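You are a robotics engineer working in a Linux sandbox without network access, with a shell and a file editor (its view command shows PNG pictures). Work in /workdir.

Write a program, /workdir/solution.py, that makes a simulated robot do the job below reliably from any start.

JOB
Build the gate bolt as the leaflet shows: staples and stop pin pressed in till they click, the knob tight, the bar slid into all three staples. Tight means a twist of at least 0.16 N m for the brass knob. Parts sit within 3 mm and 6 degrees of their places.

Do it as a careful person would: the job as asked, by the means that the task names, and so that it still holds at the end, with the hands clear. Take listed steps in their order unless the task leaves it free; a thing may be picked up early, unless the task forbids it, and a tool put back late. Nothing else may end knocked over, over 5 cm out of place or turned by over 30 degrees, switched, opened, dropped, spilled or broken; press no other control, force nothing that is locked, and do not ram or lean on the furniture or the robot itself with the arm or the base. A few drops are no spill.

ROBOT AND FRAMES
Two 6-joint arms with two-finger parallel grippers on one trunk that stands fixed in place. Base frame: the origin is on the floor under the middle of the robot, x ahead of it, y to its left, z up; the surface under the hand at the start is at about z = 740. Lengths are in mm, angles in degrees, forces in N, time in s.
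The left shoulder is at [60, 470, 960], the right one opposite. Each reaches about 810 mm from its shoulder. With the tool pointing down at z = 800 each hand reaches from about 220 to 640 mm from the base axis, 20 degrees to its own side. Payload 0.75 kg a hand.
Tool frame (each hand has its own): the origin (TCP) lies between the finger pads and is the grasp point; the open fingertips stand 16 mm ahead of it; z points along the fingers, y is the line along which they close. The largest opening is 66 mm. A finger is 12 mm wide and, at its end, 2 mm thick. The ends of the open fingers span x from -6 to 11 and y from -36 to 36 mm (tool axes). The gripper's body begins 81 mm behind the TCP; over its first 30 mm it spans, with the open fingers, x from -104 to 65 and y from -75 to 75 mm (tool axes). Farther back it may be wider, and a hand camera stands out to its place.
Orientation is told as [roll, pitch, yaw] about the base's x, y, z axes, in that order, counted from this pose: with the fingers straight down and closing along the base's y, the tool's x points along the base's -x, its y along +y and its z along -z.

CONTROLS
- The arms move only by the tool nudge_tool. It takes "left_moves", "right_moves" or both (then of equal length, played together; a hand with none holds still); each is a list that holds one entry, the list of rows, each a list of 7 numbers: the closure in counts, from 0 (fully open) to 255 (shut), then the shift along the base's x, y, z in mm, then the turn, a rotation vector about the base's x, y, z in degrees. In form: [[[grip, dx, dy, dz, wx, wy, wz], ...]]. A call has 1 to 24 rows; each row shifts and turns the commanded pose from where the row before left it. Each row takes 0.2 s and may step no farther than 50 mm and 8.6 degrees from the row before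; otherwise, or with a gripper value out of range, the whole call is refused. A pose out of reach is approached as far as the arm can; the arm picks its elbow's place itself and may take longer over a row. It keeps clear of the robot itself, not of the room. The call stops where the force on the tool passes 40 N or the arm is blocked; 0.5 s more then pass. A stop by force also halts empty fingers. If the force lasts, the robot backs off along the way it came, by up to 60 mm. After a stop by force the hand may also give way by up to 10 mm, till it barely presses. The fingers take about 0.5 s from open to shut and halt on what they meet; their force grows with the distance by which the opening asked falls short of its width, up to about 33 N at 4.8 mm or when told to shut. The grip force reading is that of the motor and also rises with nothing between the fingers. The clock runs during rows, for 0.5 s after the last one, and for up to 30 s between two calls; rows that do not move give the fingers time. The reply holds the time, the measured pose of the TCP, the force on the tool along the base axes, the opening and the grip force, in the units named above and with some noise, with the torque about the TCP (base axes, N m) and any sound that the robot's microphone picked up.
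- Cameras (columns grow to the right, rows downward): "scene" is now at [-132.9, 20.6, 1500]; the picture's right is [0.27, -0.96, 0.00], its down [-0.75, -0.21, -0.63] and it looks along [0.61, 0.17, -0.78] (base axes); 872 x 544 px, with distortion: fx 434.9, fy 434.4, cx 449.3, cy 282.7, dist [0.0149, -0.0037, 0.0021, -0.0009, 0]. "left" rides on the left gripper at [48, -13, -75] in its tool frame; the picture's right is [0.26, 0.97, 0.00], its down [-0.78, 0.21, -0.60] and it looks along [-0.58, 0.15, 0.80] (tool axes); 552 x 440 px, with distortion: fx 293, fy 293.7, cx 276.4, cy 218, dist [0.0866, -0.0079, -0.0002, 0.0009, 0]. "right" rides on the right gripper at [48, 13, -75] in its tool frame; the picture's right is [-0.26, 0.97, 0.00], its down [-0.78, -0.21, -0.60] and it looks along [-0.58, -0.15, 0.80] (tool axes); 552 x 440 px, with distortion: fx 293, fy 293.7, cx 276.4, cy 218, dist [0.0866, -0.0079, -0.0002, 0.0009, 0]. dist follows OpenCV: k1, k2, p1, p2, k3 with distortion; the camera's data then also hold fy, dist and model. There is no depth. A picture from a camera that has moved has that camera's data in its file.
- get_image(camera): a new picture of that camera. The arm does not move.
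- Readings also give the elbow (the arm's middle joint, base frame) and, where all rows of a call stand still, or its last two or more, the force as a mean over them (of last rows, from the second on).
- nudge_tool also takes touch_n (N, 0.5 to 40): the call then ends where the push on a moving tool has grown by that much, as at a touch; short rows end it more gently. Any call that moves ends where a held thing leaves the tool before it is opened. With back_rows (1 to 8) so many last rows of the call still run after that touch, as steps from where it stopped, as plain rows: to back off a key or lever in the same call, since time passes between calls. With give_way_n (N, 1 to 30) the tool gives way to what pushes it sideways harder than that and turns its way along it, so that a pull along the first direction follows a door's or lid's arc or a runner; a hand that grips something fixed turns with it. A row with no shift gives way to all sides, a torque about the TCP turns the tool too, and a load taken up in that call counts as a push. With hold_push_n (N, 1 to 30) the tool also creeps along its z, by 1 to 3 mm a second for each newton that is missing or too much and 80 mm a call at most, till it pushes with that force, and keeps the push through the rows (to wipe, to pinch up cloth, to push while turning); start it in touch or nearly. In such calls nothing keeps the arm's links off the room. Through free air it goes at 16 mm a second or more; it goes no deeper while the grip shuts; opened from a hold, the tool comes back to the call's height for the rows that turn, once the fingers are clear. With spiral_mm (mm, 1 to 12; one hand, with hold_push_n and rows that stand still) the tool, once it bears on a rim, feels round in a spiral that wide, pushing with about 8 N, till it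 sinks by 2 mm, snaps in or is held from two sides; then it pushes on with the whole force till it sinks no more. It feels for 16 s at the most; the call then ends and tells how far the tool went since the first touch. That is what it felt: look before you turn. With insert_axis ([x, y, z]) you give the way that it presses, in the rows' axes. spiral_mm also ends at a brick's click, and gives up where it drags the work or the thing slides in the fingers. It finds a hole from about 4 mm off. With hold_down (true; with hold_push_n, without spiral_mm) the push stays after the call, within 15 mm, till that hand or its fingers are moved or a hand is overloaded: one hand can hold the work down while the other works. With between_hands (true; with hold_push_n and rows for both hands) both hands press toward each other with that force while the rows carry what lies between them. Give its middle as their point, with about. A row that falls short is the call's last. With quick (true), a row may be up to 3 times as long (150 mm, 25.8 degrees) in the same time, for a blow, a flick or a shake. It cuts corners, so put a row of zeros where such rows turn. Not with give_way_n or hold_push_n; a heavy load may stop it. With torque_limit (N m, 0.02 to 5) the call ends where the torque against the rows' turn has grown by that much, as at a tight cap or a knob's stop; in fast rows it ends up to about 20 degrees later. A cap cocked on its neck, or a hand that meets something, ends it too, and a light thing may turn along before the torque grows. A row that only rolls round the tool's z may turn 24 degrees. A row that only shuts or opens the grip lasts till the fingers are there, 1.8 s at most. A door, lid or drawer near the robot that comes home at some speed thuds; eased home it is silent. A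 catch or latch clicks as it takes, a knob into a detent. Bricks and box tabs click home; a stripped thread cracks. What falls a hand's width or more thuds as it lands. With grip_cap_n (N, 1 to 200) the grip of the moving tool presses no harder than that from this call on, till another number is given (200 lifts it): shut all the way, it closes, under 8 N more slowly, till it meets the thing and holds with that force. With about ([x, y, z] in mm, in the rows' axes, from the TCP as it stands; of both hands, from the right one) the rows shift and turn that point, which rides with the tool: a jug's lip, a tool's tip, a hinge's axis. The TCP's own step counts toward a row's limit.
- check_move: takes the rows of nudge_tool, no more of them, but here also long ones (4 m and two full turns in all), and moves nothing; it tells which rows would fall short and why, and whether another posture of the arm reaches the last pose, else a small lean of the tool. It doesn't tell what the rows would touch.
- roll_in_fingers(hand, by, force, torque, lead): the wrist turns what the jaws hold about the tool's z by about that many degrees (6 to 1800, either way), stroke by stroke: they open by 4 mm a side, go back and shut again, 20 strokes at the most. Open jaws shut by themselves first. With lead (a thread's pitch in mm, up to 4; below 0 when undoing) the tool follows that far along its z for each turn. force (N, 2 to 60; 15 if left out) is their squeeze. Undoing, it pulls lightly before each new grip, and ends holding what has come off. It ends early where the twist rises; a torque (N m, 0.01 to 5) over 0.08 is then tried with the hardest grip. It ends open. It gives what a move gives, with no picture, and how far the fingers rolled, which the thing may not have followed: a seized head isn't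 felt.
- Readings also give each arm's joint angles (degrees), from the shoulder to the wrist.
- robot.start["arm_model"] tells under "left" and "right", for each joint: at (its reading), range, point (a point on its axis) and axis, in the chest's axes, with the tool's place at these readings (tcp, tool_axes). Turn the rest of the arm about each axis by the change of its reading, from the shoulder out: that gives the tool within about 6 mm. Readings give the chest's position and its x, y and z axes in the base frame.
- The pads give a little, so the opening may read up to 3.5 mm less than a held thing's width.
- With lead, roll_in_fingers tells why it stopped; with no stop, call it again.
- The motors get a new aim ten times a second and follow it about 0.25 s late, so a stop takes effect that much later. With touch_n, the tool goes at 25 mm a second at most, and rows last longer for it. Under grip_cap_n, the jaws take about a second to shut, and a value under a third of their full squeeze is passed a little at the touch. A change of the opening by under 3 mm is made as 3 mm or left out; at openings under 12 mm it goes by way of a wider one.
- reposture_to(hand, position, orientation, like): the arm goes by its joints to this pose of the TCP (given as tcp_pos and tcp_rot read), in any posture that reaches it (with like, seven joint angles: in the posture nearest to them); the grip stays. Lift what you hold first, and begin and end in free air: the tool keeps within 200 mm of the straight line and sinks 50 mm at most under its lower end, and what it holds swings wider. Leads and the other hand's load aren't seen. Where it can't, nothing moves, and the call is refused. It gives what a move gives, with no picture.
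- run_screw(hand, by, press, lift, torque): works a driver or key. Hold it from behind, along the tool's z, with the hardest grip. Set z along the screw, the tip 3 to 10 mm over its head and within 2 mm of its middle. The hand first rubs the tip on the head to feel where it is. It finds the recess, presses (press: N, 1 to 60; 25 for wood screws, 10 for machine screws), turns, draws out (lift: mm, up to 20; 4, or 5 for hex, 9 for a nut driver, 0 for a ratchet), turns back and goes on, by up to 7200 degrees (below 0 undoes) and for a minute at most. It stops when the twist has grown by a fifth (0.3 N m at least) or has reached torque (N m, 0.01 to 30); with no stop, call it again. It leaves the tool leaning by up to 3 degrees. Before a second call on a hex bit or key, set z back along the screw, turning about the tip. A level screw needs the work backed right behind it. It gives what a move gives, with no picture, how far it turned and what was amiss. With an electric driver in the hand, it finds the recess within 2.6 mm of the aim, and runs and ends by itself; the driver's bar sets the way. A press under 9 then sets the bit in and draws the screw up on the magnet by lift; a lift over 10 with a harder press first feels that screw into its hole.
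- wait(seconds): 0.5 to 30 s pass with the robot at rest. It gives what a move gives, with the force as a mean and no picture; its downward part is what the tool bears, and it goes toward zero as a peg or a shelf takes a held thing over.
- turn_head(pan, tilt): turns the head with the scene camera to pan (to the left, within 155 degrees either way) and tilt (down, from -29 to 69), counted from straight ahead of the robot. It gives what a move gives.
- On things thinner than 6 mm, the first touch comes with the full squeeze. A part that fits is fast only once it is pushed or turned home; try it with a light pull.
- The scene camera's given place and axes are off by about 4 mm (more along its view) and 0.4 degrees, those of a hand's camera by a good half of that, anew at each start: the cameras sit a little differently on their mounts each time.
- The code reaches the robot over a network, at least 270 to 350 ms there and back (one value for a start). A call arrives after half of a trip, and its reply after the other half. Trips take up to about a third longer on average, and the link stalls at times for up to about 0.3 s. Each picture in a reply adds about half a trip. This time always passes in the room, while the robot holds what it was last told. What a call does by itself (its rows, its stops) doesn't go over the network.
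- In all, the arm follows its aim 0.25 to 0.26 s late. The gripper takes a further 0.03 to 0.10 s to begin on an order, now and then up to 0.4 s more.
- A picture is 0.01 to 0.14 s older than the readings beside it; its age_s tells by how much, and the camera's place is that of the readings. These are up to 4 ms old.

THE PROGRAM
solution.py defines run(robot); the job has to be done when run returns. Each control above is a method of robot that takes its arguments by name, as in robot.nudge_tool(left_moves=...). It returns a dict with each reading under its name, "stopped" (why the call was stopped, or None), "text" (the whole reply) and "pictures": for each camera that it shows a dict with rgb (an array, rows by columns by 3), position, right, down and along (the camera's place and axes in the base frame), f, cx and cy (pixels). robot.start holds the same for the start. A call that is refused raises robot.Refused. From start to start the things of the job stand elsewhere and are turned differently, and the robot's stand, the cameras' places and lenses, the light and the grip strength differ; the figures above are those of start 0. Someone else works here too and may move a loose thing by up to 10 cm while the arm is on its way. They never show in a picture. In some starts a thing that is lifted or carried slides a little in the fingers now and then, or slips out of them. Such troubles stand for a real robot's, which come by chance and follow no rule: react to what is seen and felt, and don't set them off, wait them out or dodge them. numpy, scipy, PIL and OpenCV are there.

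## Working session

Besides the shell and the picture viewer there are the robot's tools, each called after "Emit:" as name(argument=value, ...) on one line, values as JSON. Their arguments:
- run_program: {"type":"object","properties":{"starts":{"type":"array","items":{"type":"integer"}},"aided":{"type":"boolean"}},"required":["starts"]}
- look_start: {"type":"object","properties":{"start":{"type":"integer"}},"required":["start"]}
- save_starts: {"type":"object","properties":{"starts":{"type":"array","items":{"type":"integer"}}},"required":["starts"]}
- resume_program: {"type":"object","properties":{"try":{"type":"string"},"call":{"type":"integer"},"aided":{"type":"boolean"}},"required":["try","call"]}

Start 0 reads:
t: 0.0
left_tcp_pos: [314.5, 163.1, 1085.4]
left_tcp_rot: [1.0, 0.8, -0.1]
left_wrist_force: [-0.7, -0.4, -0.3]
left_moment: [0.01, 0.05, -0.04]
left_opening: 65.9
left_grasp_force: 0.1
left_joint angles: [50.3, 9.0, 0.0, 73.7, 0.0, 98.6, 50.2]
left_elbow: [128.1, 389.3, 1247.0]
right_tcp_pos: [337.8, -100.5, 1015.3]
right_tcp_rot: [-1.1, 0.9, 0.3]
right_wrist_force: [-1.5, 0.0, -0.1]
right_moment: [-0.02, 0.0, -0.01]
right_opening: 65.9
right_grasp_force: 0.0
right_joint angles: [53.1, 21.9, 0.0, 68.3, 0.1, 91.2, 52.7]
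right_elbow: [160.0, -336.1, 1216.1]
chest position: [0.0, -0.0, 960.0]
chest axes: [[1.0, 0.0, 0.0], [0.0, 1.0, 0.0], [0.0, 0.0, 1.0]]
head pan, tilt: [15.5, 50.9]
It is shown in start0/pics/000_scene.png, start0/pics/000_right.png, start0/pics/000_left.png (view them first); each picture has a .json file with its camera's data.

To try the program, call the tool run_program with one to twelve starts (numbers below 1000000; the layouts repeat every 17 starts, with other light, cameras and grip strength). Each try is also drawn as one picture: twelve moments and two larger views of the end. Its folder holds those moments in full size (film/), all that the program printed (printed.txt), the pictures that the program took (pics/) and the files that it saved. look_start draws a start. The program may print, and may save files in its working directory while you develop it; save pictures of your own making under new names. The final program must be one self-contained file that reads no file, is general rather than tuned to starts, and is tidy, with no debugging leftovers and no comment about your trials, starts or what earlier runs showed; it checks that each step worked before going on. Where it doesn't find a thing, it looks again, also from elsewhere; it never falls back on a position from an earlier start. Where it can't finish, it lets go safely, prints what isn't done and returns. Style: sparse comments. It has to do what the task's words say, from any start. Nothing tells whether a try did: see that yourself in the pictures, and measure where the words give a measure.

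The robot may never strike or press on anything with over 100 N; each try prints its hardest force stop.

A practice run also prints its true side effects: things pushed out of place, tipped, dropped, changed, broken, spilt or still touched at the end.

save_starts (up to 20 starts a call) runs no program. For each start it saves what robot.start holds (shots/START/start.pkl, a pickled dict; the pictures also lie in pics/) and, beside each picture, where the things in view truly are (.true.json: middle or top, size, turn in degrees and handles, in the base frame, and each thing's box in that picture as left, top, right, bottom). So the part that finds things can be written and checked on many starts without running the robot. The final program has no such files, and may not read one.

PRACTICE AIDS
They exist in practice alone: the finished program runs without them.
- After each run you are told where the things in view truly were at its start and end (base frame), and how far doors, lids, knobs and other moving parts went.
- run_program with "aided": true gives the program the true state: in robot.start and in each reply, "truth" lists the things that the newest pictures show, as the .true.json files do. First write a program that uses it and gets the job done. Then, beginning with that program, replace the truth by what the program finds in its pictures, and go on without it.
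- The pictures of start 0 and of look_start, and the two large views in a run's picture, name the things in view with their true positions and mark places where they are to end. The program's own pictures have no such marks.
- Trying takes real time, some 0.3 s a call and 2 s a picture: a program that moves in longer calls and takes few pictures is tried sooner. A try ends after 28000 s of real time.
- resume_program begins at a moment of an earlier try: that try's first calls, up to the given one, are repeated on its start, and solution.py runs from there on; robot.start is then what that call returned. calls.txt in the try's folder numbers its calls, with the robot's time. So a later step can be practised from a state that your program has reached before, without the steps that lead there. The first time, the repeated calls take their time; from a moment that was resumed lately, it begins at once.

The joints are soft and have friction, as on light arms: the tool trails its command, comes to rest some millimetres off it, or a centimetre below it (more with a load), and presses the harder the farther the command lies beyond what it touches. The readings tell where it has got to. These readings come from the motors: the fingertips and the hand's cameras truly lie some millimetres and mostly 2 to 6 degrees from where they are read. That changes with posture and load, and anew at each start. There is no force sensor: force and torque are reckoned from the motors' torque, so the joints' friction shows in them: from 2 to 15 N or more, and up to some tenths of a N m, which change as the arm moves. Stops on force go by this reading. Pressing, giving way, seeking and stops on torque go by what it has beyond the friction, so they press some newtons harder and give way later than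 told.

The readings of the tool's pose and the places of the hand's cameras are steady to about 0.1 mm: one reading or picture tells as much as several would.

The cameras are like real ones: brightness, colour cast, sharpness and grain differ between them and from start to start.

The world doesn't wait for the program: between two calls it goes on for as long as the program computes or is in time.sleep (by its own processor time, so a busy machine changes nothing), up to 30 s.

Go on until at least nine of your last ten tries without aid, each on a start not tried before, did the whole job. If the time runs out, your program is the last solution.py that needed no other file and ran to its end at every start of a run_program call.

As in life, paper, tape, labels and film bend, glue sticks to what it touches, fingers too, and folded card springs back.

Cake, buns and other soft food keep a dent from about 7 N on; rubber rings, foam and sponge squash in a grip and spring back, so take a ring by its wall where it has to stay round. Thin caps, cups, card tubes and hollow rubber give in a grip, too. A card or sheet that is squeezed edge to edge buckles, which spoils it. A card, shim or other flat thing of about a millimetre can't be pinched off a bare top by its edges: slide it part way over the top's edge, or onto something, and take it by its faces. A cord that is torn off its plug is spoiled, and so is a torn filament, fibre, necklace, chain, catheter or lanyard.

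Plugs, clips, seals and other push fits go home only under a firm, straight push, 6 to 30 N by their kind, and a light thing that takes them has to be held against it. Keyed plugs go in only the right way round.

```bash
cd /workdir; ls -laR . | head -50; cat start0/pics/*.json; nproc; free -g; python3 -V
```

```text
.:
total 16
drwxr-xr-x  4 agent agent 4096 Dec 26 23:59 .
drwxr-xr-x 22 root  root  4096 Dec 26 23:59 ..
drwxr-xr-x  2 agent agent 4096 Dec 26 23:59 pics
drwxr-xr-x  3 agent agent 4096 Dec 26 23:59 start0

./pics:
total 8
drwxr-xr-x 2 agent agent 4096 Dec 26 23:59 .
drwxr-xr-x 4 agent agent 4096 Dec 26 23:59 ..

./start0:
total 12
drwxr-xr-x 3 agent agent 4096 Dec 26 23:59 .
drwxr-xr-x 4 agent agent 4096 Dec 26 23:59 ..
drwxr-xr-x 2 agent agent 4096 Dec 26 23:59 pics

./start0/pics:
total 1384
drwxr-xr-x 2 agent agent   4096 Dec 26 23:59 .
drwxr-xr-x 3 agent agent   4096 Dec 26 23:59 ..
-rw-r--r-- 1 agent agent    274 Jan  1  1970 000_left.json
-rw-r--r-- 1 agent agent 366707 Jan  1  1970 000_left.png
-rw-r--r-- 1 agent agent    277 Jan  1  1970 000_right.json
-rw-r--r-- 1 agent agent 365312 Jan  1  1970 000_right.png
-rw-r--r-- 1 agent agent    272 Jan  1  1970 000_scene.json
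-rw-r--r-- 1 agent agent 657638 Jan  1  1970 000_scene.png
{"position": [267.8, 148.6, 1161.0], "right": [-0.2541, 0.967, 0.0205], "down": [0.7845, 0.1937, 0.5891], "along": [0.5657, 0.1658, -0.8078], "f": 293.0, "cx": 276.4, "cy": 218.0, "fy": 293.7, "dist": [0.0866, -0.0079, -0.0002, 0.0009, 0], "model": "radial", "age_s": 0.048}{"position": [291.0, -85.9, 1091.1], "right": [0.2516, 0.9676, -0.0216], "down": [0.7857, -0.1912, 0.5884], "along": [0.5652, -0.1652, -0.8083], "f": 293.0, "cx": 276.4, "cy": 218.0, "fy": 293.7, "dist": [0.0866, -0.0079, -0.0002, 0.0009, 0], "model": "radial", "age_s": 0.055}{"position": [-132.9, 20.6, 1500.0], "right": [0.268, -0.9634, 0.0], "down": [-0.7478, -0.208, -0.6304], "along": [0.6074, 0.169, -0.7762], "f": 434.9, "cx": 449.3, "cy": 282.7, "fy": 434.4, "dist": [0.0149, -0.0037, 0.0021, -0.0009, 0], "model": "radial", "age_s": 0.049}2
               total        used        free      shared  buff/cache   available
Mem:               3           0           3           0           0           3
Swap:              0           0           0
Python 3.13.15
```

View /workdir/start0/pics/000_scene.png

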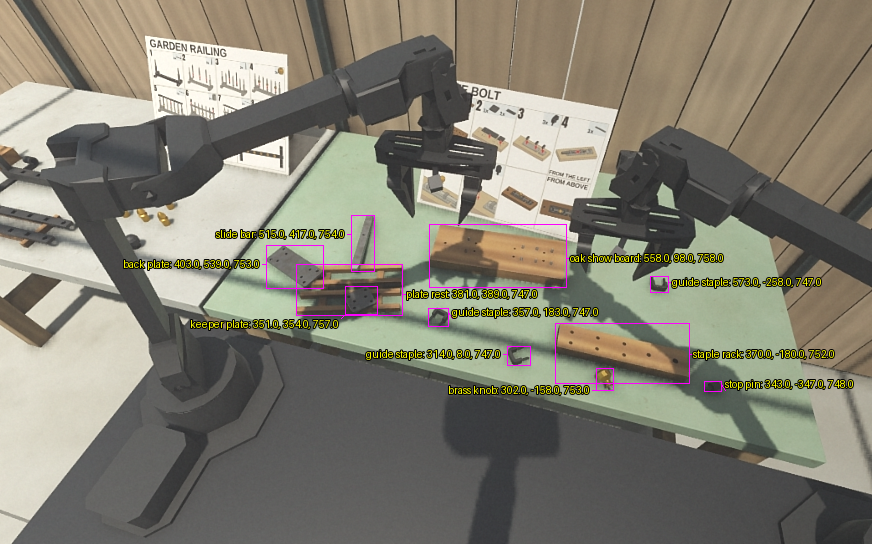

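View /workdir/start0/pics/000_right.png

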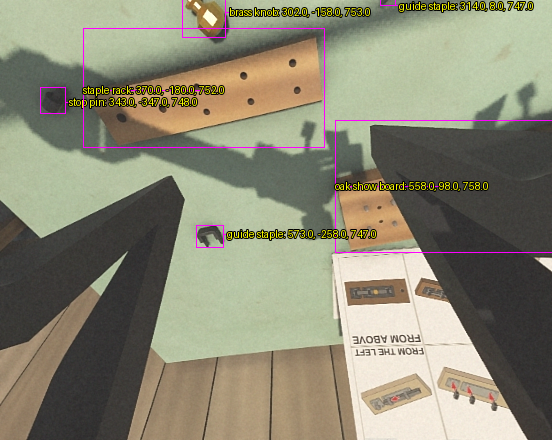

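View /workdir/start0/pics/000_left.png

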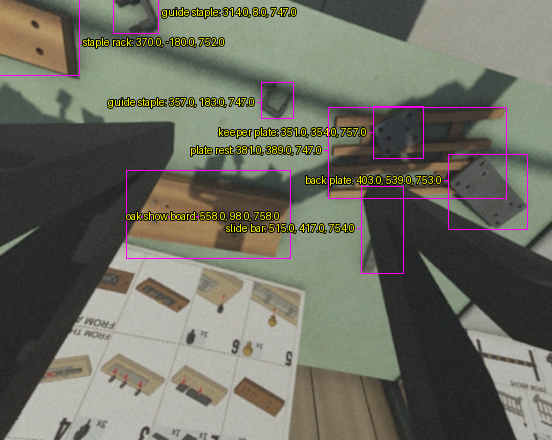

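Emit:
save_starts(starts=[0,1,2,3,4,5,6,7,8,9,10,11,12,13,14,15,16])

```text
shots/0: start.pkl, pics/000_scene.true.json, pics/000_right.true.json, pics/000_left.true.json
shots/1: start.pkl, pics/000_scene.true.json, pics/000_right.true.json, pics/000_left.true.json
shots/2: start.pkl, pics/000_scene.true.json, pics/000_right.true.json, pics/000_left.true.json
shots/3: start.pkl, pics/000_scene.true.json, pics/000_right.true.json, pics/000_left.true.json
shots/4: start.pkl, pics/000_scene.true.json, pics/000_right.true.json, pics/000_left.true.json
shots/5: start.pkl, pics/000_scene.true.json, pics/000_right.true.json, pics/000_left.true.json
shots/6: start.pkl, pics/000_scene.true.json, pics/000_right.true.json, pics/000_left.true.json
shots/7: start.pkl, pics/000_scene.true.json, pics/000_right.true.json, pics/000_left.true.json
shots/8: start.pkl, pics/000_scene.true.json, pics/000_right.true.json, pics/000_left.true.json
shots/9: start.pkl, pics/000_scene.true.json, pics/000_right.true.json, pics/000_left.true.json
shots/10: start.pkl, pics/000_scene.true.json, pics/000_right.true.json, pics/000_left.true.json
shots/11: start.pkl, pics/000_scene.true.json, pics/000_right.true.json, pics/000_left.true.json
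shots/12: start.pkl, pics/000_scene.true.json, pics/000_right.true.json, pics/000_left.true.json
shots/13: start.pkl, pics/000_scene.true.json, pics/000_right.true.json, pics/000_left.true.json
shots/14: start.pkl, pics/000_scene.true.json, pics/000_right.true.json, pics/000_left.true.json
shots/15: start.pkl, pics/000_scene.true.json, pics/000_right.true.json, pics/000_left.true.json
shots/16: start.pkl, pics/000_scene.true.json, pics/000_right.true.json, pics/000_left.true.json
```

Emit:
look_start(start=1)

```text
t: 0.0
left_tcp_pos: [332.4, 119.2, 992.4]
left_tcp_rot: [1.0, 0.8, -0.1]
left_wrist_force: [-0.2, -0.4, -0.5]
left_moment: [0.02, 0.02, -0.03]
left_opening: 66.1
left_grasp_force: 0.1
left_joint angles: [52.2, 18.3, 0.0, 78.2, 0.0, 84.8, 52.0]
left_elbow: [152.0, 351.1, 1226.0]
right_tcp_pos: [366.9, -199.4, 1034.6]
right_tcp_rot: [-0.7, 0.9, 0.4]
right_wrist_force: [0.1, -0.3, -0.2]
right_moment: [-0.05, 0.01, 0.0]
right_opening: 66.1
right_grasp_force: 0.1
right_joint angles: [41.4, 10.4, 0.0, 81.5, 0.1, 89.2, 40.9]
right_elbow: [144.9, -395.0, 1243.9]
chest position: [0.0, -0.1, 960.1]
chest axes: [[1.0, 0.0004, 0.0], [-0.0004, 1.0, 0.0], [0.0, 0.0, 1.0]]
head pan, tilt: [0.2, 51.8]
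pictures: runs/002_start1/pics/000_scene.png, runs/002_start1/pics/000_right.png, runs/002_start1/pics/000_left.png
```

```bash
cd /workdir; ls shots/0 shots/0/pics; cat shots/0/pics/000_scene.true.json; python3 -c "
import pickle
d=pickle.load(open('shots/0/start.pkl','rb'))
for k,v in d.items():
    if k!='pictures': print(k,':',v)
for k,v in d['pictures'].items():
    print(k,{a:(b if a!='rgb' else b.shape) for a,b in v.items()})
"; pip list 2>/dev/null
```

```text
shots/0:
pics
start.pkl

shots/0/pics:
000_left.json
000_left.png
000_left.true.json
000_right.json
000_right.png
000_right.true.json
000_scene.json
000_scene.png
000_scene.true.json
{"time_s": 0.0, "things": [{"name": "oak show board", "centre": [558.0, 98.0, 758.0], "size": [300.0, 116.0, 37.0], "yaw": -86.0, "tilt": 0, "foot_top_z": [740.0, 777.0], "box": [429, 224, 566, 287]}, {"name": "back plate", "centre": [403.0, 539.0, 753.0], "size": [150.0, 54.0, 5.0], "yaw": 66.0, "tilt": 8, "foot_top_z": [740.0, 765.0], "box": [266, 245, 323, 288]}, {"name": "keeper plate", "centre": [351.0, 354.0, 757.0], "size": [52.0, 54.0, 5.0], "yaw": 44.0, "tilt": 0, "foot_top_z": [754.0, 759.0], "box": [345, 286, 377, 314]}, {"name": "slide bar", "centre": [515.0, 417.0, 754.0], "size": [190.0, 18.0, 12.0], "yaw": -168.0, "tilt": 5, "foot_top_z": [740.0, 768.0], "box": [351, 215, 374, 271]}, {"name": "guide staple", "centre": [357.0, 183.0, 747.0], "size": [14.0, 32.0, 34.0], "yaw": 163.0, "tilt": 90, "foot_top_z": [740.0, 754.0], "box": [428, 308, 448, 326]}, {"name": "guide staple", "centre": [573.0, -258.0, 747.0], "size": [14.0, 32.0, 34.0], "yaw": 4.0, "tilt": 90, "foot_top_z": [740.0, 754.0], "box": [650, 276, 668, 292]}, {"name": "guide staple", "centre": [314.0, 8.0, 747.0], "size": [14.0, 32.0, 34.0], "yaw": -56.0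, "tilt": 90, "foot_top_z": [740.0, 754.0], "box": [507, 346, 530, 365]}, {"name": "brass knob", "centre": [302.0, -158.0, 753.0], "size": [27.0, 27.0, 40.0], "yaw": -145.0, "tilt": 90, "foot_top_z": [740.0, 767.0], "box": [596, 368, 613, 390]}, {"name": "stop pin", "centre": [343.0, -347.0, 748.0], "size": [16.0, 16.0, 34.0], "yaw": -60.0, "tilt": 90, "foot_top_z": [740.0, 756.0], "box": [704, 381, 721, 391]}, {"name": "staple rack", "centre": [370.0, -180.0, 752.0], "size": [240.0, 56.0, 24.0], "yaw": -90.0, "tilt": 0, "foot_top_z": [740.0, 764.0], "box": [555, 323, 689, 383]}, {"name": "plate rest", "centre": [381.0, 389.0, 747.0], "size": [216.0, 124.0, 14.0], "yaw": -72.0, "tilt": 0, "foot_top_z": [740.0, 754.0], "box": [296, 264, 402, 315]}]}stopped : None
text : t: 0.0
left_tcp_pos: [314.5, 163.1, 1085.4]
left_tcp_rot: [1.0, 0.8, -0.1]
left_wrist_force: [-0.7, -0.4, -0.3]
left_moment: [0.01, 0.05, -0.04]
left_opening: 65.9
left_grasp_force: 0.1
left_joint angles: [50.3, 9.0, 0.0, 73.7, 0.0, 98.6, 50.2]
left_elbow: [128.1, 389.3, 1247.0]
right_tcp_pos: [337.8, -100.5, 1015.3]
right_tcp_rot: [-1.1, 0.9, 0.3]
right_wrist_force: [-1.5, 0.0, -0.1]
right_moment: [-0.02, 0.0, -0.01]
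right_opening: 65.9
right_grasp_force: 0.0
right_joint angles: [53.1, 21.9, 0.0, 68.3, 0.1, 91.2, 52.7]
right_elbow: [160.0, -336.1, 1216.1]
chest position: [0.0, -0.0, 960.0]
chest axes: [[1.0, 0.0, 0.0], [0.0, 1.0, 0.0], [0.0, 0.0, 1.0]]
head pan, tilt: [15.5, 50.9]
t : 0.0
left_tcp_pos : [314.5, 163.1, 1085.4]
left_tcp_rot : [1.0, 0.8, -0.1]
left_wrist_force : [-0.7, -0.4, -0.3]
left_moment : [0.01, 0.05, -0.04]
left_opening : 65.9
left_grasp_force : 0.1
left_joint angles : [50.3, 9.0, 0.0, 73.7, 0.0, 98.6, 50.2]
left_elbow : [128.1, 389.3, 1247.0]
right_tcp_pos : [337.8, -100.5, 1015.3]
right_tcp_rot : [-1.1, 0.9, 0.3]
right_wrist_force : [-1.5, 0.0, -0.1]
right_moment : [-0.02, 0.0, -0.01]
right_opening : 65.9
right_grasp_force : 0.0
right_joint angles : [53.1, 21.9, 0.0, 68.3, 0.1, 91.2, 52.7]
right_elbow : [160.0, -336.1, 1216.1]
chest position : [0.0, -0.0, 960.0]
chest axes : [[1.0, 0.0, 0.0], [0.0, 1.0, 0.0], [0.0, 0.0, 1.0]]
head pan, tilt : [15.5, 50.9]
arm_model : {'left': {'at': [50.31, 9.0, 0.0, 73.72, 0.04, 98.6, 50.2], 'range': [[-175.0, 175.0], [-104.0, 70.0], [0.0, 0.0], [2.0, 178.0], [-175.0, 175.0], [-105.0, 126.0], [-175.0, 175.0]], 'point': [[60.0, 470.0, -48.0], [60.0, 470.0, 0.0], [60.0, 470.0, 0.0], [127.5, 388.6, 287.0], [254.2, 236.0, 312.4], [317.6, 159.7, 325.0], [316.0, 161.5, 220.3]], 'axis': [[0.0, 0.0, -1.0], [0.7695, 0.6387, 0.0], [0.0, 0.0, 0.0], [0.7695, 0.6387, 0.0], [-0.6335, 0.7633, -0.1268], [0.7695, 0.6386, -0.0006], [0.0151, -0.0172, 0.9997]], 'slides': [False, False, False, False, False, False, False], 'tcp': [314.6, 163.1, 125.3], 'tool_axes': [[-0.9999, 0.001, 0.0143], [0.0012, 0.9999, 0.0172], [-0.0143, 0.0172, -0.9998]]}, 'right': {'at': [53.06, 21.9, 0.0, 68.33, 0.09, 91.19, 52.72], 'range': [[-175.0, 175.0], [-104.0, 70.0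], [0.0, 0.0], [2.0, 178.0], [-175.0, 175.0], [-105.0, 126.0], [-175.0, 175.0]], 'point': [[60.0, -470.0, -48.1], [60.0, -470.0, 0.0], [60.0, -470.0, 0.0], [160.4, -336.4, 256.2], [280.6, -176.6, 255.4], [340.7, -96.6, 255.0], [339.1, -98.6, 150.2]], 'axis': [[0.0, 0.0, 1.0], [-0.7992, 0.601, 0.0], [0.0, 0.0, 0.0], [-0.7992, 0.601, 0.0], [0.601, 0.7992, -0.004], [-0.7992, 0.601, 0.0016], [-0.0161, -0.0188, -0.9997]], 'slides': [False, False, False, False, False, False, False], 'tcp': [337.6, -100.4, 55.3], 'tool_axes': [[-0.9999, -0.0049, 0.0154], [-0.0052, 0.9998, -0.0187], [-0.0154, -0.0188, -0.9997]]}}
scene {'position': array([-132.9,   20.6, 1500. ]), 'right': array([ 0.268 , -0.9634,  0.    ]), 'down': array([-0.7478, -0.208 , -0.6304]), 'along': array([ 0.6074,  0.169 , -0.7762]), 'f': 434.9, 'cx': 449.3, 'cy': 282.7, 'fy': 434.4, 'dist': array([ 0.0149, -0.0037,  0.0021, -0.0009,  0.    ]), 'model': 'radial', 'age_s': 0.049, 'rgb': (544, 872, 3)}
right {'position': array([ 291. ,  -85.9, 1091.1]), 'right': array([ 0.2516,  0.9676, -0.0216]), 'down': array([ 0.7857, -0.1912,  0.5884]), 'along': array([ 0.5652, -0.1652, -0.8083]), 'f': 293.0, 'cx': 276.4, 'cy': 218.0, 'fy': 293.7, 'dist': array([ 0.0866, -0.0079, -0.0002,  0.0009,  0.    ]), 'model': 'radial', 'age_s': 0.055, 'rgb': (440, 552, 3)}
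left {'position': array([ 267.8,  148.6, 1161. ]), 'right': array([-0.2541,  0.967 ,  0.0205]), 'down': array([0.7845, 0.1937, 0.5891]), 'along': array([ 0.5657,  0.1658, -0.8078]), 'f': 293.0, 'cx': 276.4, 'cy': 218.0, 'fy': 293.7, 'dist': array([ 0.0866, -0.0079, -0.0002,  0.0009,  0.    ]), 'model': 'radial', 'age_s': 0.048, 'rgb': (440, 552, 3)}
```

View /workdir/runs/002_start1/pics/000_scene.png

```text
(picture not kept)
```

```bash
cd /workdir; python3 -c "
import json
for s in range(17):
    print('start',s)
    seen=[]
    for c in ['scene','left','right']:
        for t in json.load(open(f'shots/{s}/pics/000_{c}.true.json'))['things']:
            k=(t['name'],tuple(t['centre']))
            if k in seen: continue
            seen.append(k)
            print('   ',c[0],t['name'],t['centre'],t['size'],'yaw',t['yaw'],'tilt',t['tilt'],t['foot_top_z'],{k:v for k,v in t.items() if k not in ('name','centre','size','yaw','tilt','foot_top_z','box')} or '')
"
python3 -c "
import cv2,numpy as np,pickle
print(cv2.__version__, np.__version__)
ims=[pickle.load(open(f'shots/{s}/start.pkl','rb'))['pictures']['scene']['rgb'][:,:,::-1] for s in range(17)]
print([i.shape for i in ims])
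import os
os.makedirs('v',exist_ok=True)
for k in range(0,17,4):
    g=ims[k:k+4]
    while len(g)<4: g.append(np.zeros_like(g[0]))
    cv2.imwrite(f'v/m{k}.png',np.vstack([np.hstack(g[:2]),np.hstack(g[2:])]))
"; which gcc g++ cc; python3 -c "import mujoco" ; python3 -c "import torch"; python3 -c "import sklearn";python3 -c "import matplotlib"; python3 -c "import numba"
```

```text
start 0
    s oak show board [558.0, 98.0, 758.0] [300.0, 116.0, 37.0] yaw -86.0 tilt 0 [740.0, 777.0] 
    s back plate [403.0, 539.0, 753.0] [150.0, 54.0, 5.0] yaw 66.0 tilt 8 [740.0, 765.0] 
    s keeper plate [351.0, 354.0, 757.0] [52.0, 54.0, 5.0] yaw 44.0 tilt 0 [754.0, 759.0] 
    s slide bar [515.0, 417.0, 754.0] [190.0, 18.0, 12.0] yaw -168.0 tilt 5 [740.0, 768.0] 
    s guide staple [357.0, 183.0, 747.0] [14.0, 32.0, 34.0] yaw 163.0 tilt 90 [740.0, 754.0] 
    s guide staple [573.0, -258.0, 747.0] [14.0, 32.0, 34.0] yaw 4.0 tilt 90 [740.0, 754.0] 
    s guide staple [314.0, 8.0, 747.0] [14.0, 32.0, 34.0] yaw -56.0 tilt 90 [740.0, 754.0] 
    s brass knob [302.0, -158.0, 753.0] [27.0, 27.0, 40.0] yaw -145.0 tilt 90 [740.0, 767.0] 
    s stop pin [343.0, -347.0, 748.0] [16.0, 16.0, 34.0] yaw -60.0 tilt 90 [740.0, 756.0] 
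    s staple rack [370.0, -180.0, 752.0] [240.0, 56.0, 24.0] yaw -90.0 tilt 0 [740.0, 764.0] 
    s plate rest [381.0, 389.0, 747.0] [216.0, 124.0, 14.0] yaw -72.0 tilt 0 [740.0, 754.0] 
start 1
    s oak show board [617.0, 76.0, 758.0] [300.0, 116.0, 37.0] yaw 93.0 tilt 0 [740.0, 777.0] 
    s back plate [386.0, 53.0, 742.0] [150.0, 54.0, 5.0] yaw -88.0 tilt 0 [740.0, 745.0] 
    s keeper plate [338.0, 427.0, 752.0] [52.0, 54.0, 5.0] yaw 43.0 tilt 16 [740.0, 764.0] 
    s slide bar [601.0, 393.0, 746.0] [190.0, 18.0, 12.0] yaw 49.0 tilt 0 [740.0, 752.0] 
    s guide staple [394.0, -456.0, 747.0] [14.0, 32.0, 34.0] yaw -49.0 tilt 90 [740.0, 754.0] 
    s guide staple [475.0, -156.0, 747.0] [14.0, 32.0, 34.0] yaw 56.0 tilt 90 [740.0, 754.0] 
    s guide staple [481.0, -55.0, 747.0] [14.0, 32.0, 34.0] yaw 140.0 tilt 90 [740.0, 754.0] 
    s brass knob [312.0, -34.0, 753.0] [27.0, 27.0, 40.0] yaw -157.0 tilt 90 [740.0, 767.0] 
    s stop pin [321.0, -304.0, 748.0] [16.0, 16.0, 34.0] yaw 81.0 tilt 90 [740.0, 756.0] 
    s staple rack [370.0, -230.0, 752.0] [240.0, 56.0, 24.0] yaw -90.0 tilt 0 [740.0, 764.0] 
    s plate rest [398.0, 364.0, 747.0] [216.0, 124.0, 14.0] yaw -110.0 tilt 0 [740.0, 754.0] 
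start 2
    s oak show board [556.0, -43.0, 758.0] [300.0, 116.0, 37.0] yaw -104.0 tilt 0 [740.0, 777.0] 
    s back plate [608.0, 263.0, 742.0] [150.0, 54.0, 5.0] yaw -127.0 tilt 0 [740.0, 745.0] 
    s keeper plate [461.0, 340.0, 756.0] [52.0, 54.0, 5.0] yaw 52.0 tilt 0 [754.0, 759.0] 
    s slide bar [367.0, 10.0, 746.0] [190.0, 18.0, 12.0] yaw -49.0 tilt 0 [740.0, 752.0] 
    s guide staple [619.0, -275.0, 747.0] [14.0, 32.0, 34.0] yaw 34.0 tilt 90 [740.0, 754.0] 
    s guide staple [373.0, -108.0, 747.0] [14.0, 32.0, 34.0] yaw -127.0 tilt 90 [740.0, 754.0] 
    s guide staple [302.0, -325.0, 747.0] [14.0, 32.0, 34.0] yaw 12.0 tilt 90 [740.0, 754.0] 
    s brass knob [316.0, -144.0, 753.0] [27.0, 27.0, 40.0] yaw 93.0 tilt 90 [740.0, 767.0] 
    s stop pin [576.0, -272.0, 748.0] [16.0, 16.0, 34.0] yaw -49.0 tilt 90 [740.0, 756.0] 
    s staple rack [370.0, -280.0, 752.0] [240.0, 56.0, 24.0] yaw -90.0 tilt 0 [740.0, 764.0] 
    s plate rest [381.0, 267.0, 747.0] [216.0, 124.0, 14.0] yaw -105.0 tilt 0 [740.0, 754.0] 
start 3
    s oak show board [587.0, 124.0, 758.0] [300.0, 116.0, 37.0] yaw -87.0 tilt 0 [740.0, 777.0] 
    s back plate [360.0, 586.0, 755.0] [150.0, 54.0, 5.0] yaw 135.0 tilt 9 [740.0, 769.0] 
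    s keeper plate [626.0, 372.0, 742.0] [52.0, 54.0, 5.0] yaw -104.0 tilt 0 [740.0, 745.0] 
    s slide bar [358.0, 379.0, 760.0] [190.0, 18.0, 12.0] yaw -25.0 tilt 0 [754.0, 766.0] 
    s guide staple [445.0, 164.0, 747.0] [14.0, 32.0, 34.0] yaw -145.0 tilt 90 [740.0, 754.0] 
    s guide staple [305.0, -180.0, 747.0] [14.0, 32.0, 34.0] yaw -6.0 tilt 90 [740.0, 754.0] 
    s guide staple [409.0, 81.0, 747.0] [14.0, 32.0, 34.0] yaw -5.0 tilt 90 [740.0, 754.0] 
    s brass knob [304.0, 4.0, 753.0] [27.0, 27.0, 40.0] yaw -123.0 tilt 90 [740.0, 767.0] 
    s stop pin [403.0, -235.0, 748.0] [16.0, 16.0, 34.0] yaw -90.0 tilt 90 [740.0, 756.0] 
    s staple rack [370.0, -80.0, 752.0] [240.0, 56.0, 24.0] yaw -90.0 tilt 0 [740.0, 764.0] 
    s plate rest [373.0, 467.0, 747.0] [216.0, 124.0, 14.0] yaw -87.0 tilt 0 [740.0, 754.0] 
start 4
    s oak show board [515.0, 62.0, 758.0] [300.0, 116.0, 37.0] yaw -95.0 tilt 0 [740.0, 777.0] 
    s back plate [339.0, 459.0, 756.0] [150.0, 54.0, 5.0] yaw -156.0 tilt 0 [754.0, 759.0] 
    s keeper plate [289.0, 119.0, 742.0] [52.0, 54.0, 5.0] yaw 73.0 tilt 0 [740.0, 745.0] 
    s slide bar [501.0, 345.0, 746.0] [190.0, 18.0, 12.0] yaw -80.0 tilt 0 [740.0, 752.0] 
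    s guide staple [536.0, -141.0, 747.0] [14.0, 32.0, 34.0] yaw 137.0 tilt 90 [740.0, 754.0] 
    s guide staple [362.0, 112.0, 747.0] [14.0, 32.0, 34.0] yaw -90.0 tilt 90 [740.0, 754.0] 
    s guide staple [447.0, -230.0, 747.0] [14.0, 32.0, 34.0] yaw 41.0 tilt 90 [740.0, 754.0] 
    s brass knob [269.0, -255.0, 753.0] [27.0, 27.0, 40.0] yaw -89.0 tilt 90 [740.0, 767.0] 
    s stop pin [271.0, 17.0, 748.0] [16.0, 16.0, 34.0] yaw 2.0 tilt 90 [740.0, 756.0] 
    s staple rack [320.0, -180.0, 752.0] [240.0, 56.0, 24.0] yaw -90.0 tilt 0 [740.0, 764.0] 
    s plate rest [345.0, 370.0, 747.0] [216.0, 124.0, 14.0] yaw -90.0 tilt 0 [740.0, 754.0] 
start 5
    s oak show board [561.0, 76.0, 758.0] [300.0, 116.0, 37.0] yaw -93.0 tilt 0 [740.0, 777.0] 
    s back plate [429.0, 516.0, 756.0] [150.0, 54.0, 5.0] yaw -12.0 tilt 0 [754.0, 759.0] 
    s keeper plate [331.0, 182.0, 742.0] [52.0, 54.0, 5.0] yaw -77.0 tilt 0 [740.0, 745.0] 
    s slide bar [439.0, 348.0, 756.0] [190.0, 18.0, 12.0] yaw 97.0 tilt 41 [745.0, 766.0] 
    s guide staple [328.0, 82.0, 747.0] [14.0, 32.0, 34.0] yaw 113.0 tilt 90 [740.0, 754.0] 
    s guide staple [445.0, 92.0, 747.0] [14.0, 32.0, 34.0] yaw 44.0 tilt 90 [740.0, 754.0] 
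    s guide staple [552.0, -176.0, 747.0] [14.0, 32.0, 34.0] yaw -156.0 tilt 90 [740.0, 754.0] 
    s brass knob [304.0, -191.0, 753.0] [27.0, 27.0, 40.0] yaw -82.0 tilt 90 [740.0, 767.0] 
    s stop pin [435.0, -180.0, 748.0] [16.0, 16.0, 34.0] yaw 162.0 tilt 90 [740.0, 756.0] 
    s staple rack [370.0, -180.0, 752.0] [240.0, 56.0, 24.0] yaw -90.0 tilt 0 [740.0, 764.0] 
start 6
    s oak show board [547.0, -26.0, 758.0] [300.0, 116.0, 37.0] yaw 81.0 tilt 0 [740.0, 777.0] 
    s back plate [443.0, 372.0, 756.0] [150.0, 54.0, 5.0] yaw -45.0 tilt 0 [754.0, 759.0] 
    s keeper plate [417.0, 17.0, 742.0] [52.0, 54.0, 5.0] yaw 99.0 tilt 0 [740.0, 745.0] 
    s slide bar [365.0, 220.0, 746.0] [190.0, 18.0, 12.0] yaw 155.0 tilt 0 [740.0, 752.0] 
    s guide staple [312.0, 82.0, 747.0] [14.0, 32.0, 34.0] yaw -98.0 tilt 90 [740.0, 754.0] 
    s guide staple [386.0, 115.0, 747.0] [14.0, 32.0, 34.0] yaw -127.0 tilt 90 [740.0, 754.0] 
    s guide staple [414.0, -51.0, 747.0] [14.0, 32.0, 34.0] yaw -103.0 tilt 90 [740.0, 754.0] 
    s brass knob [305.0, 46.0, 753.0] [27.0, 27.0, 40.0] yaw -88.0 tilt 90 [736.0, 770.0] 
    s stop pin [353.0, -128.0, 748.0] [16.0, 16.0, 34.0] yaw 142.0 tilt 90 [740.0, 756.0] 
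    s staple rack [307.0, -128.0, 752.0] [240.0, 56.0, 24.0] yaw -90.0 tilt 0 [740.0, 764.0] 
    s plate rest [478.0, 377.0, 747.0] [216.0, 124.0, 14.0] yaw -65.0 tilt 0 [740.0, 754.0] 
start 7
    s oak show board [542.0, -3.0, 758.0] [300.0, 116.0, 37.0] yaw -87.0 tilt 0 [740.0, 777.0] 
    s back plate [515.0, 388.0, 751.0] [150.0, 54.0, 5.0] yaw 169.0 tilt 7 [740.0, 763.0] 
    s keeper plate [430.0, 550.0, 742.0] [52.0, 54.0, 5.0] yaw 31.0 tilt 0 [740.0, 745.0] 
    s slide bar [353.0, 125.0, 746.0] [190.0, 18.0, 12.0] yaw 97.0 tilt 0 [740.0, 752.0] 
    s guide staple [470.0, -386.0, 747.0] [14.0, 32.0, 34.0] yaw 83.0 tilt 90 [740.0, 754.0] 
    s guide staple [302.0, -293.0, 747.0] [14.0, 32.0, 34.0] yaw 7.0 tilt 90 [740.0, 754.0] 
    s guide staple [552.0, -262.0, 747.0] [14.0, 32.0, 34.0] yaw 4.0 tilt 90 [740.0, 754.0] 
    s brass knob [330.0, -43.0, 753.0] [27.0, 27.0, 40.0] yaw -73.0 tilt 90 [740.0, 767.0] 
    s stop pin [325.0, -161.0, 748.0] [16.0, 16.0, 34.0] yaw -38.0 tilt 90 [740.0, 756.0] 
    s staple rack [370.0, -180.0, 752.0] [240.0, 56.0, 24.0] yaw -90.0 tilt 0 [740.0, 764.0] 
    s plate rest [402.0, 354.0, 747.0] [216.0, 124.0, 14.0] yaw -99.0 tilt 0 [740.0, 754.0] 
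start 8
    s oak show board [529.0, 125.0, 758.0] [300.0, 116.0, 37.0] yaw 155.0 tilt 0 [740.0, 777.0] 
    s back plate [476.0, 468.0, 751.0] [150.0, 54.0, 5.0] yaw -167.0 tilt 7 [740.0, 762.0] 
    s keeper plate [467.0, 346.0, 752.0] [52.0, 54.0, 5.0] yaw 116.0 tilt 16 [740.0, 763.0] 
    s slide bar [299.0, 296.0, 746.0] [190.0, 18.0, 12.0] yaw -82.0 tilt 0 [740.0, 752.0] 
    s guide staple [310.0, 105.0, 747.0] [14.0, 32.0, 34.0] yaw -126.0 tilt 90 [740.0, 754.0] 
    s guide staple [533.0, -219.0, 747.0] [14.0, 32.0, 34.0] yaw 143.0 tilt 90 [740.0, 754.0] 
    s guide staple [523.0, -126.0, 747.0] [14.0, 32.0, 34.0] yaw 77.0 tilt 90 [740.0, 754.0] 
    s brass knob [321.0, -362.0, 753.0] [27.0, 27.0, 40.0] yaw -5.0 tilt 90 [740.0, 767.0] 
    s stop pin [504.0, -25.0, 748.0] [16.0, 16.0, 34.0] yaw 86.0 tilt 90 [740.0, 756.0] 
    s plate rest [380.0, 389.0, 747.0] [216.0, 124.0, 14.0] yaw -81.0 tilt 0 [740.0, 754.0] 
    s staple rack [370.0, -180.0, 752.0] [240.0, 56.0, 24.0] yaw -90.0 tilt 0 [740.0, 764.0] 
start 9
    s oak show board [546.0, 180.0, 758.0] [300.0, 116.0, 37.0] yaw -101.0 tilt 0 [740.0, 777.0] 
    s back plate [515.0, 557.0, 756.0] [150.0, 54.0, 5.0] yaw 31.0 tilt 0 [754.0, 759.0] 
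    s keeper plate [403.0, 259.0, 742.0] [52.0, 54.0, 5.0] yaw 103.0 tilt 0 [740.0, 745.0] 
    s slide bar [467.0, 371.0, 749.0] [190.0, 18.0, 12.0] yaw -4.0 tilt 90 [740.0, 758.0] 
    s guide staple [317.0, -200.0, 747.0] [14.0, 32.0, 34.0] yaw 2.0 tilt 90 [740.0, 754.0] 
    s guide staple [315.0, 146.0, 747.0] [14.0, 32.0, 34.0] yaw 152.0 tilt 90 [740.0, 754.0] 
    s guide staple [410.0, 146.0, 747.0] [14.0, 32.0, 34.0] yaw -149.0 tilt 90 [740.0, 754.0] 
    s brass knob [384.0, -266.0, 753.0] [27.0, 27.0, 40.0] yaw 119.0 tilt 90 [740.0, 767.0] 
    s stop pin [462.0, -213.0, 748.0] [16.0, 16.0, 34.0] yaw -77.0 tilt 90 [740.0, 756.0] 
    s staple rack [370.0, -80.0, 752.0] [240.0, 56.0, 24.0] yaw -90.0 tilt 0 [740.0, 764.0] 
    s plate rest [460.0, 500.0, 747.0] [216.0, 124.0, 14.0] yaw -93.0 tilt 0 [740.0, 754.0] 
start 10
    s oak show board [525.0, 160.0, 758.0] [300.0, 116.0, 37.0] yaw -90.0 tilt 0 [740.0, 777.0] 
    s back plate [539.0, 494.0, 742.0] [150.0, 54.0, 5.0] yaw -62.0 tilt 0 [740.0, 745.0] 
    s keeper plate [308.0, 307.0, 742.0] [52.0, 54.0, 5.0] yaw -174.0 tilt 0 [740.0, 745.0] 
    s slide bar [330.0, 166.0, 746.0] [190.0, 18.0, 12.0] yaw -105.0 tilt 0 [740.0, 752.0] 
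    s guide staple [643.0, 91.0, 747.0] [14.0, 32.0, 34.0] yaw 64.0 tilt 90 [740.0, 754.0] 
    s guide staple [496.0, -123.0, 747.0] [14.0, 32.0, 34.0] yaw 115.0 tilt 90 [740.0, 754.0] 
    s guide staple [412.0, 101.0, 747.0] [14.0, 32.0, 34.0] yaw 104.0 tilt 90 [740.0, 754.0] 
    s brass knob [526.0, -29.0, 753.0] [27.0, 27.0, 40.0] yaw -118.0 tilt 90 [740.0, 767.0] 
    s stop pin [347.0, -261.0, 748.0] [16.0, 16.0, 34.0] yaw -58.0 tilt 90 [740.0, 756.0] 
    s staple rack [370.0, -80.0, 752.0] [240.0, 56.0, 24.0] yaw -90.0 tilt 0 [740.0, 764.0] 
    s plate rest [395.0, 470.0, 747.0] [216.0, 124.0, 14.0] yaw -90.0 tilt 0 [740.0, 754.0] 
start 11
    s oak show board [499.0, 173.0, 758.0] [300.0, 116.0, 37.0] yaw -174.0 tilt 0 [740.0, 777.0] 
    s back plate [313.0, 386.0, 756.0] [150.0, 54.0, 5.0] yaw 90.0 tilt 0 [754.0, 759.0] 
    s keeper plate [575.0, 420.0, 742.0] [52.0, 54.0, 5.0] yaw 122.0 tilt 0 [740.0, 745.0] 
    s slide bar [544.0, 295.0, 746.0] [190.0, 18.0, 12.0] yaw -11.0 tilt 0 [740.0, 752.0] 
    s guide staple [296.0, -182.0, 747.0] [14.0, 32.0, 34.0] yaw -157.0 tilt 90 [740.0, 754.0] 
    s guide staple [316.0, 46.0, 747.0] [14.0, 32.0, 34.0] yaw 113.0 tilt 90 [740.0, 754.0] 
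    s guide staple [551.0, 35.0, 747.0] [14.0, 32.0, 34.0] yaw 47.0 tilt 90 [740.0, 754.0] 
    s brass knob [428.0, -216.0, 753.0] [27.0, 27.0, 40.0] yaw -139.0 tilt 90 [740.0, 767.0] 
    s stop pin [303.0, -93.0, 748.0] [16.0, 16.0, 34.0] yaw -118.0 tilt 90 [740.0, 756.0] 
    s staple rack [370.0, -180.0, 752.0] [240.0, 56.0, 24.0] yaw -90.0 tilt 0 [740.0, 764.0] 
    s plate rest [370.0, 390.0, 747.0] [216.0, 124.0, 14.0] yaw -92.0 tilt 0 [740.0, 754.0] 
start 12
    s oak show board [559.0, 133.0, 758.0] [300.0, 116.0, 37.0] yaw 79.0 tilt 0 [740.0, 777.0] 
    s back plate [410.0, 581.0, 756.0] [150.0, 54.0, 5.0] yaw -171.0 tilt 0 [754.0, 759.0] 
    s keeper plate [356.0, 268.0, 742.0] [52.0, 54.0, 5.0] yaw -4.0 tilt 0 [740.0, 745.0] 
    s slide bar [530.0, 403.0, 746.0] [190.0, 18.0, 12.0] yaw -101.0 tilt 0 [740.0, 752.0] 
    s guide staple [348.0, 109.0, 747.0] [14.0, 32.0, 34.0] yaw -176.0 tilt 90 [740.0, 754.0] 
    s guide staple [386.0, -277.0, 747.0] [14.0, 32.0, 34.0] yaw -37.0 tilt 90 [740.0, 754.0] 
    s guide staple [325.0, -108.0, 747.0] [14.0, 32.0, 34.0] yaw -84.0 tilt 90 [740.0, 754.0] 
    s brass knob [302.0, -51.0, 753.0] [27.0, 27.0, 40.0] yaw 60.0 tilt 90 [740.0, 767.0] 
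    s stop pin [450.0, -75.0, 748.0] [16.0, 16.0, 34.0] yaw 16.0 tilt 90 [740.0, 756.0] 
    s staple rack [370.0, -80.0, 752.0] [240.0, 56.0, 24.0] yaw -90.0 tilt 0 [740.0, 764.0] 
start 13
    s oak show board [617.0, 202.0, 758.0] [300.0, 116.0, 37.0] yaw -89.0 tilt 0 [740.0, 777.0] 
    s back plate [420.0, 537.0, 756.0] [150.0, 54.0, 5.0] yaw -147.0 tilt 0 [754.0, 759.0] 
    s keeper plate [336.0, 312.0, 742.0] [52.0, 54.0, 5.0] yaw -140.0 tilt 0 [740.0, 745.0] 
    s slide bar [445.0, 275.0, 746.0] [190.0, 18.0, 12.0] yaw 62.0 tilt 0 [740.0, 752.0] 
    s guide staple [374.0, -242.0, 747.0] [14.0, 32.0, 34.0] yaw 94.0 tilt 90 [740.0, 754.0] 
    s guide staple [298.0, 204.0, 747.0] [14.0, 32.0, 34.0] yaw 110.0 tilt 90 [740.0, 754.0] 
    s guide staple [345.0, 131.0, 747.0] [14.0, 32.0, 34.0] yaw 34.0 tilt 90 [740.0, 754.0] 
    s brass knob [434.0, -168.0, 753.0] [27.0, 27.0, 40.0] yaw -138.0 tilt 90 [740.0, 767.0] 
    s stop pin [535.0, -27.0, 748.0] [16.0, 16.0, 34.0] yaw 93.0 tilt 90 [740.0, 756.0] 
    s staple rack [399.0, -62.0, 752.0] [240.0, 56.0, 24.0] yaw -96.0 tilt 0 [740.0, 764.0] 
start 14
    s oak show board [511.0, -42.0, 758.0] [300.0, 116.0, 37.0] yaw -95.0 tilt 0 [740.0, 777.0] 
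    s back plate [339.0, -6.0, 742.0] [150.0, 54.0, 5.0] yaw -122.0 tilt 0 [740.0, 745.0] 
    s keeper plate [581.0, 233.0, 742.0] [52.0, 54.0, 5.0] yaw 152.0 tilt 0 [740.0, 745.0] 
    s slide bar [351.0, 284.0, 760.0] [190.0, 18.0, 12.0] yaw -91.0 tilt 22 [747.0, 773.0] 
    s guide staple [565.0, -299.0, 747.0] [14.0, 32.0, 34.0] yaw 172.0 tilt 90 [740.0, 754.0] 
    s guide staple [294.0, -302.0, 747.0] [14.0, 32.0, 34.0] yaw 124.0 tilt 90 [740.0, 754.0] 
    s guide staple [296.0, -144.0, 747.0] [14.0, 32.0, 34.0] yaw 161.0 tilt 90 [740.0, 754.0] 
    s brass knob [438.0, -255.0, 753.0] [27.0, 27.0, 40.0] yaw 69.0 tilt 90 [740.0, 767.0] 
    s stop pin [391.0, -118.0, 748.0] [16.0, 16.0, 34.0] yaw 118.0 tilt 90 [740.0, 756.0] 
    s staple rack [370.0, -280.0, 752.0] [240.0, 56.0, 24.0] yaw -90.0 tilt 0 [740.0, 764.0] 
    s plate rest [362.0, 242.0, 747.0] [216.0, 124.0, 14.0] yaw -85.0 tilt 0 [740.0, 754.0] 
start 15
    s oak show board [566.0, -16.0, 758.0] [300.0, 116.0, 37.0] yaw -91.0 tilt 0 [740.0, 777.0] 
    s back plate [368.0, 379.0, 753.0] [150.0, 54.0, 5.0] yaw 49.0 tilt 7 [740.0, 765.0] 
    s keeper plate [345.0, 174.0, 756.0] [52.0, 54.0, 5.0] yaw -176.0 tilt 0 [754.0, 759.0] 
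    s slide bar [593.0, 228.0, 746.0] [190.0, 18.0, 12.0] yaw -154.0 tilt 0 [740.0, 752.0] 
    s guide staple [295.0, -233.0, 747.0] [14.0, 32.0, 34.0] yaw 68.0 tilt 90 [740.0, 754.0] 
    s guide staple [376.0, 41.0, 747.0] [14.0, 32.0, 34.0] yaw -43.0 tilt 90 [740.0, 754.0] 
    s guide staple [458.0, 5.0, 747.0] [14.0, 32.0, 34.0] yaw 140.0 tilt 90 [740.0, 754.0] 
    s brass knob [358.0, -79.0, 753.0] [27.0, 27.0, 40.0] yaw 65.0 tilt 90 [740.0, 767.0] 
    s stop pin [475.0, -229.0, 748.0] [16.0, 16.0, 34.0] yaw -83.0 tilt 90 [740.0, 756.0] 
    s staple rack [370.0, -280.0, 752.0] [240.0, 56.0, 24.0] yaw -90.0 tilt 0 [740.0, 764.0] 
    s plate rest [370.0, 238.0, 747.0] [216.0, 124.0, 14.0] yaw -99.0 tilt 0 [740.0, 754.0] 
start 16
    s oak show board [590.0, -94.0, 758.0] [300.0, 116.0, 37.0] yaw 107.0 tilt 0 [740.0, 777.0] 
    s back plate [507.0, 357.0, 756.0] [150.0, 54.0, 5.0] yaw 96.0 tilt 10 [740.0, 772.0] 
    s keeper plate [503.0, 173.0, 756.0] [52.0, 54.0, 5.0] yaw -54.0 tilt 0 [754.0, 759.0] 
    s slide bar [326.0, 74.0, 746.0] [190.0, 18.0, 12.0] yaw -108.0 tilt 0 [740.0, 752.0] 
    s guide staple [448.0, -44.0, 747.0] [14.0, 32.0, 34.0] yaw -85.0 tilt 90 [740.0, 754.0] 
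    s guide staple [308.0, -97.0, 747.0] [14.0, 32.0, 34.0] yaw 122.0 tilt 90 [740.0, 754.0] 
    s guide staple [569.0, -315.0, 747.0] [14.0, 32.0, 34.0] yaw -81.0 tilt 90 [740.0, 754.0] 
    s brass knob [383.0, -130.0, 753.0] [27.0, 27.0, 40.0] yaw 22.0 tilt 90 [740.0, 767.0] 
    s stop pin [467.0, -168.0, 748.0] [16.0, 16.0, 34.0] yaw -15.0 tilt 90 [740.0, 756.0] 
    s staple rack [353.0, -271.0, 752.0] [240.0, 56.0, 24.0] yaw -93.0 tilt 0 [740.0, 764.0] 
    s plate rest [507.0, 240.0, 747.0] [216.0, 124.0, 14.0] yaw -71.0 tilt 0 [740.0, 754.0] 
4.12.0 2.3.5
[(544, 872, 3), (544, 872, 3), (544, 872, 3), (544, 872, 3), (544, 872, 3), (544, 872, 3), (544, 872, 3), (544, 872, 3), (544, 872, 3), (544, 872, 3), (544, 872, 3), (544, 872, 3), (544, 872, 3), (544, 872, 3), (544, 872, 3), (544, 872, 3), (544, 872, 3)]which: no gcc in (/usr/local/sbin:/usr/local/bin:/usr/sbin:/usr/bin:/sbin:/bin)
which: no g++ in (/usr/local/sbin:/usr/local/bin:/usr/sbin:/usr/bin:/sbin:/bin)
which: no cc in (/usr/local/sbin:/usr/local/bin:/usr/sbin:/usr/bin:/sbin:/bin)
Traceback (most recent call last):
  File "<string>", line 1, in <module>
    import torch
ModuleNotFoundError: No module named 'torch'
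Traceback (most recent call last):
  File "<string>", line 1, in <module>
    import sklearn
ModuleNotFoundError: No module named 'sklearn'
Traceback (most recent call last):
  File "<string>", line 1, in <module>
    import matplotlib
ModuleNotFoundError: No module named 'matplotlib'
Traceback (most recent call last):
  File "<string>", line 1, in <module>
    import numba
ModuleNotFoundError: No module named 'numba'
```

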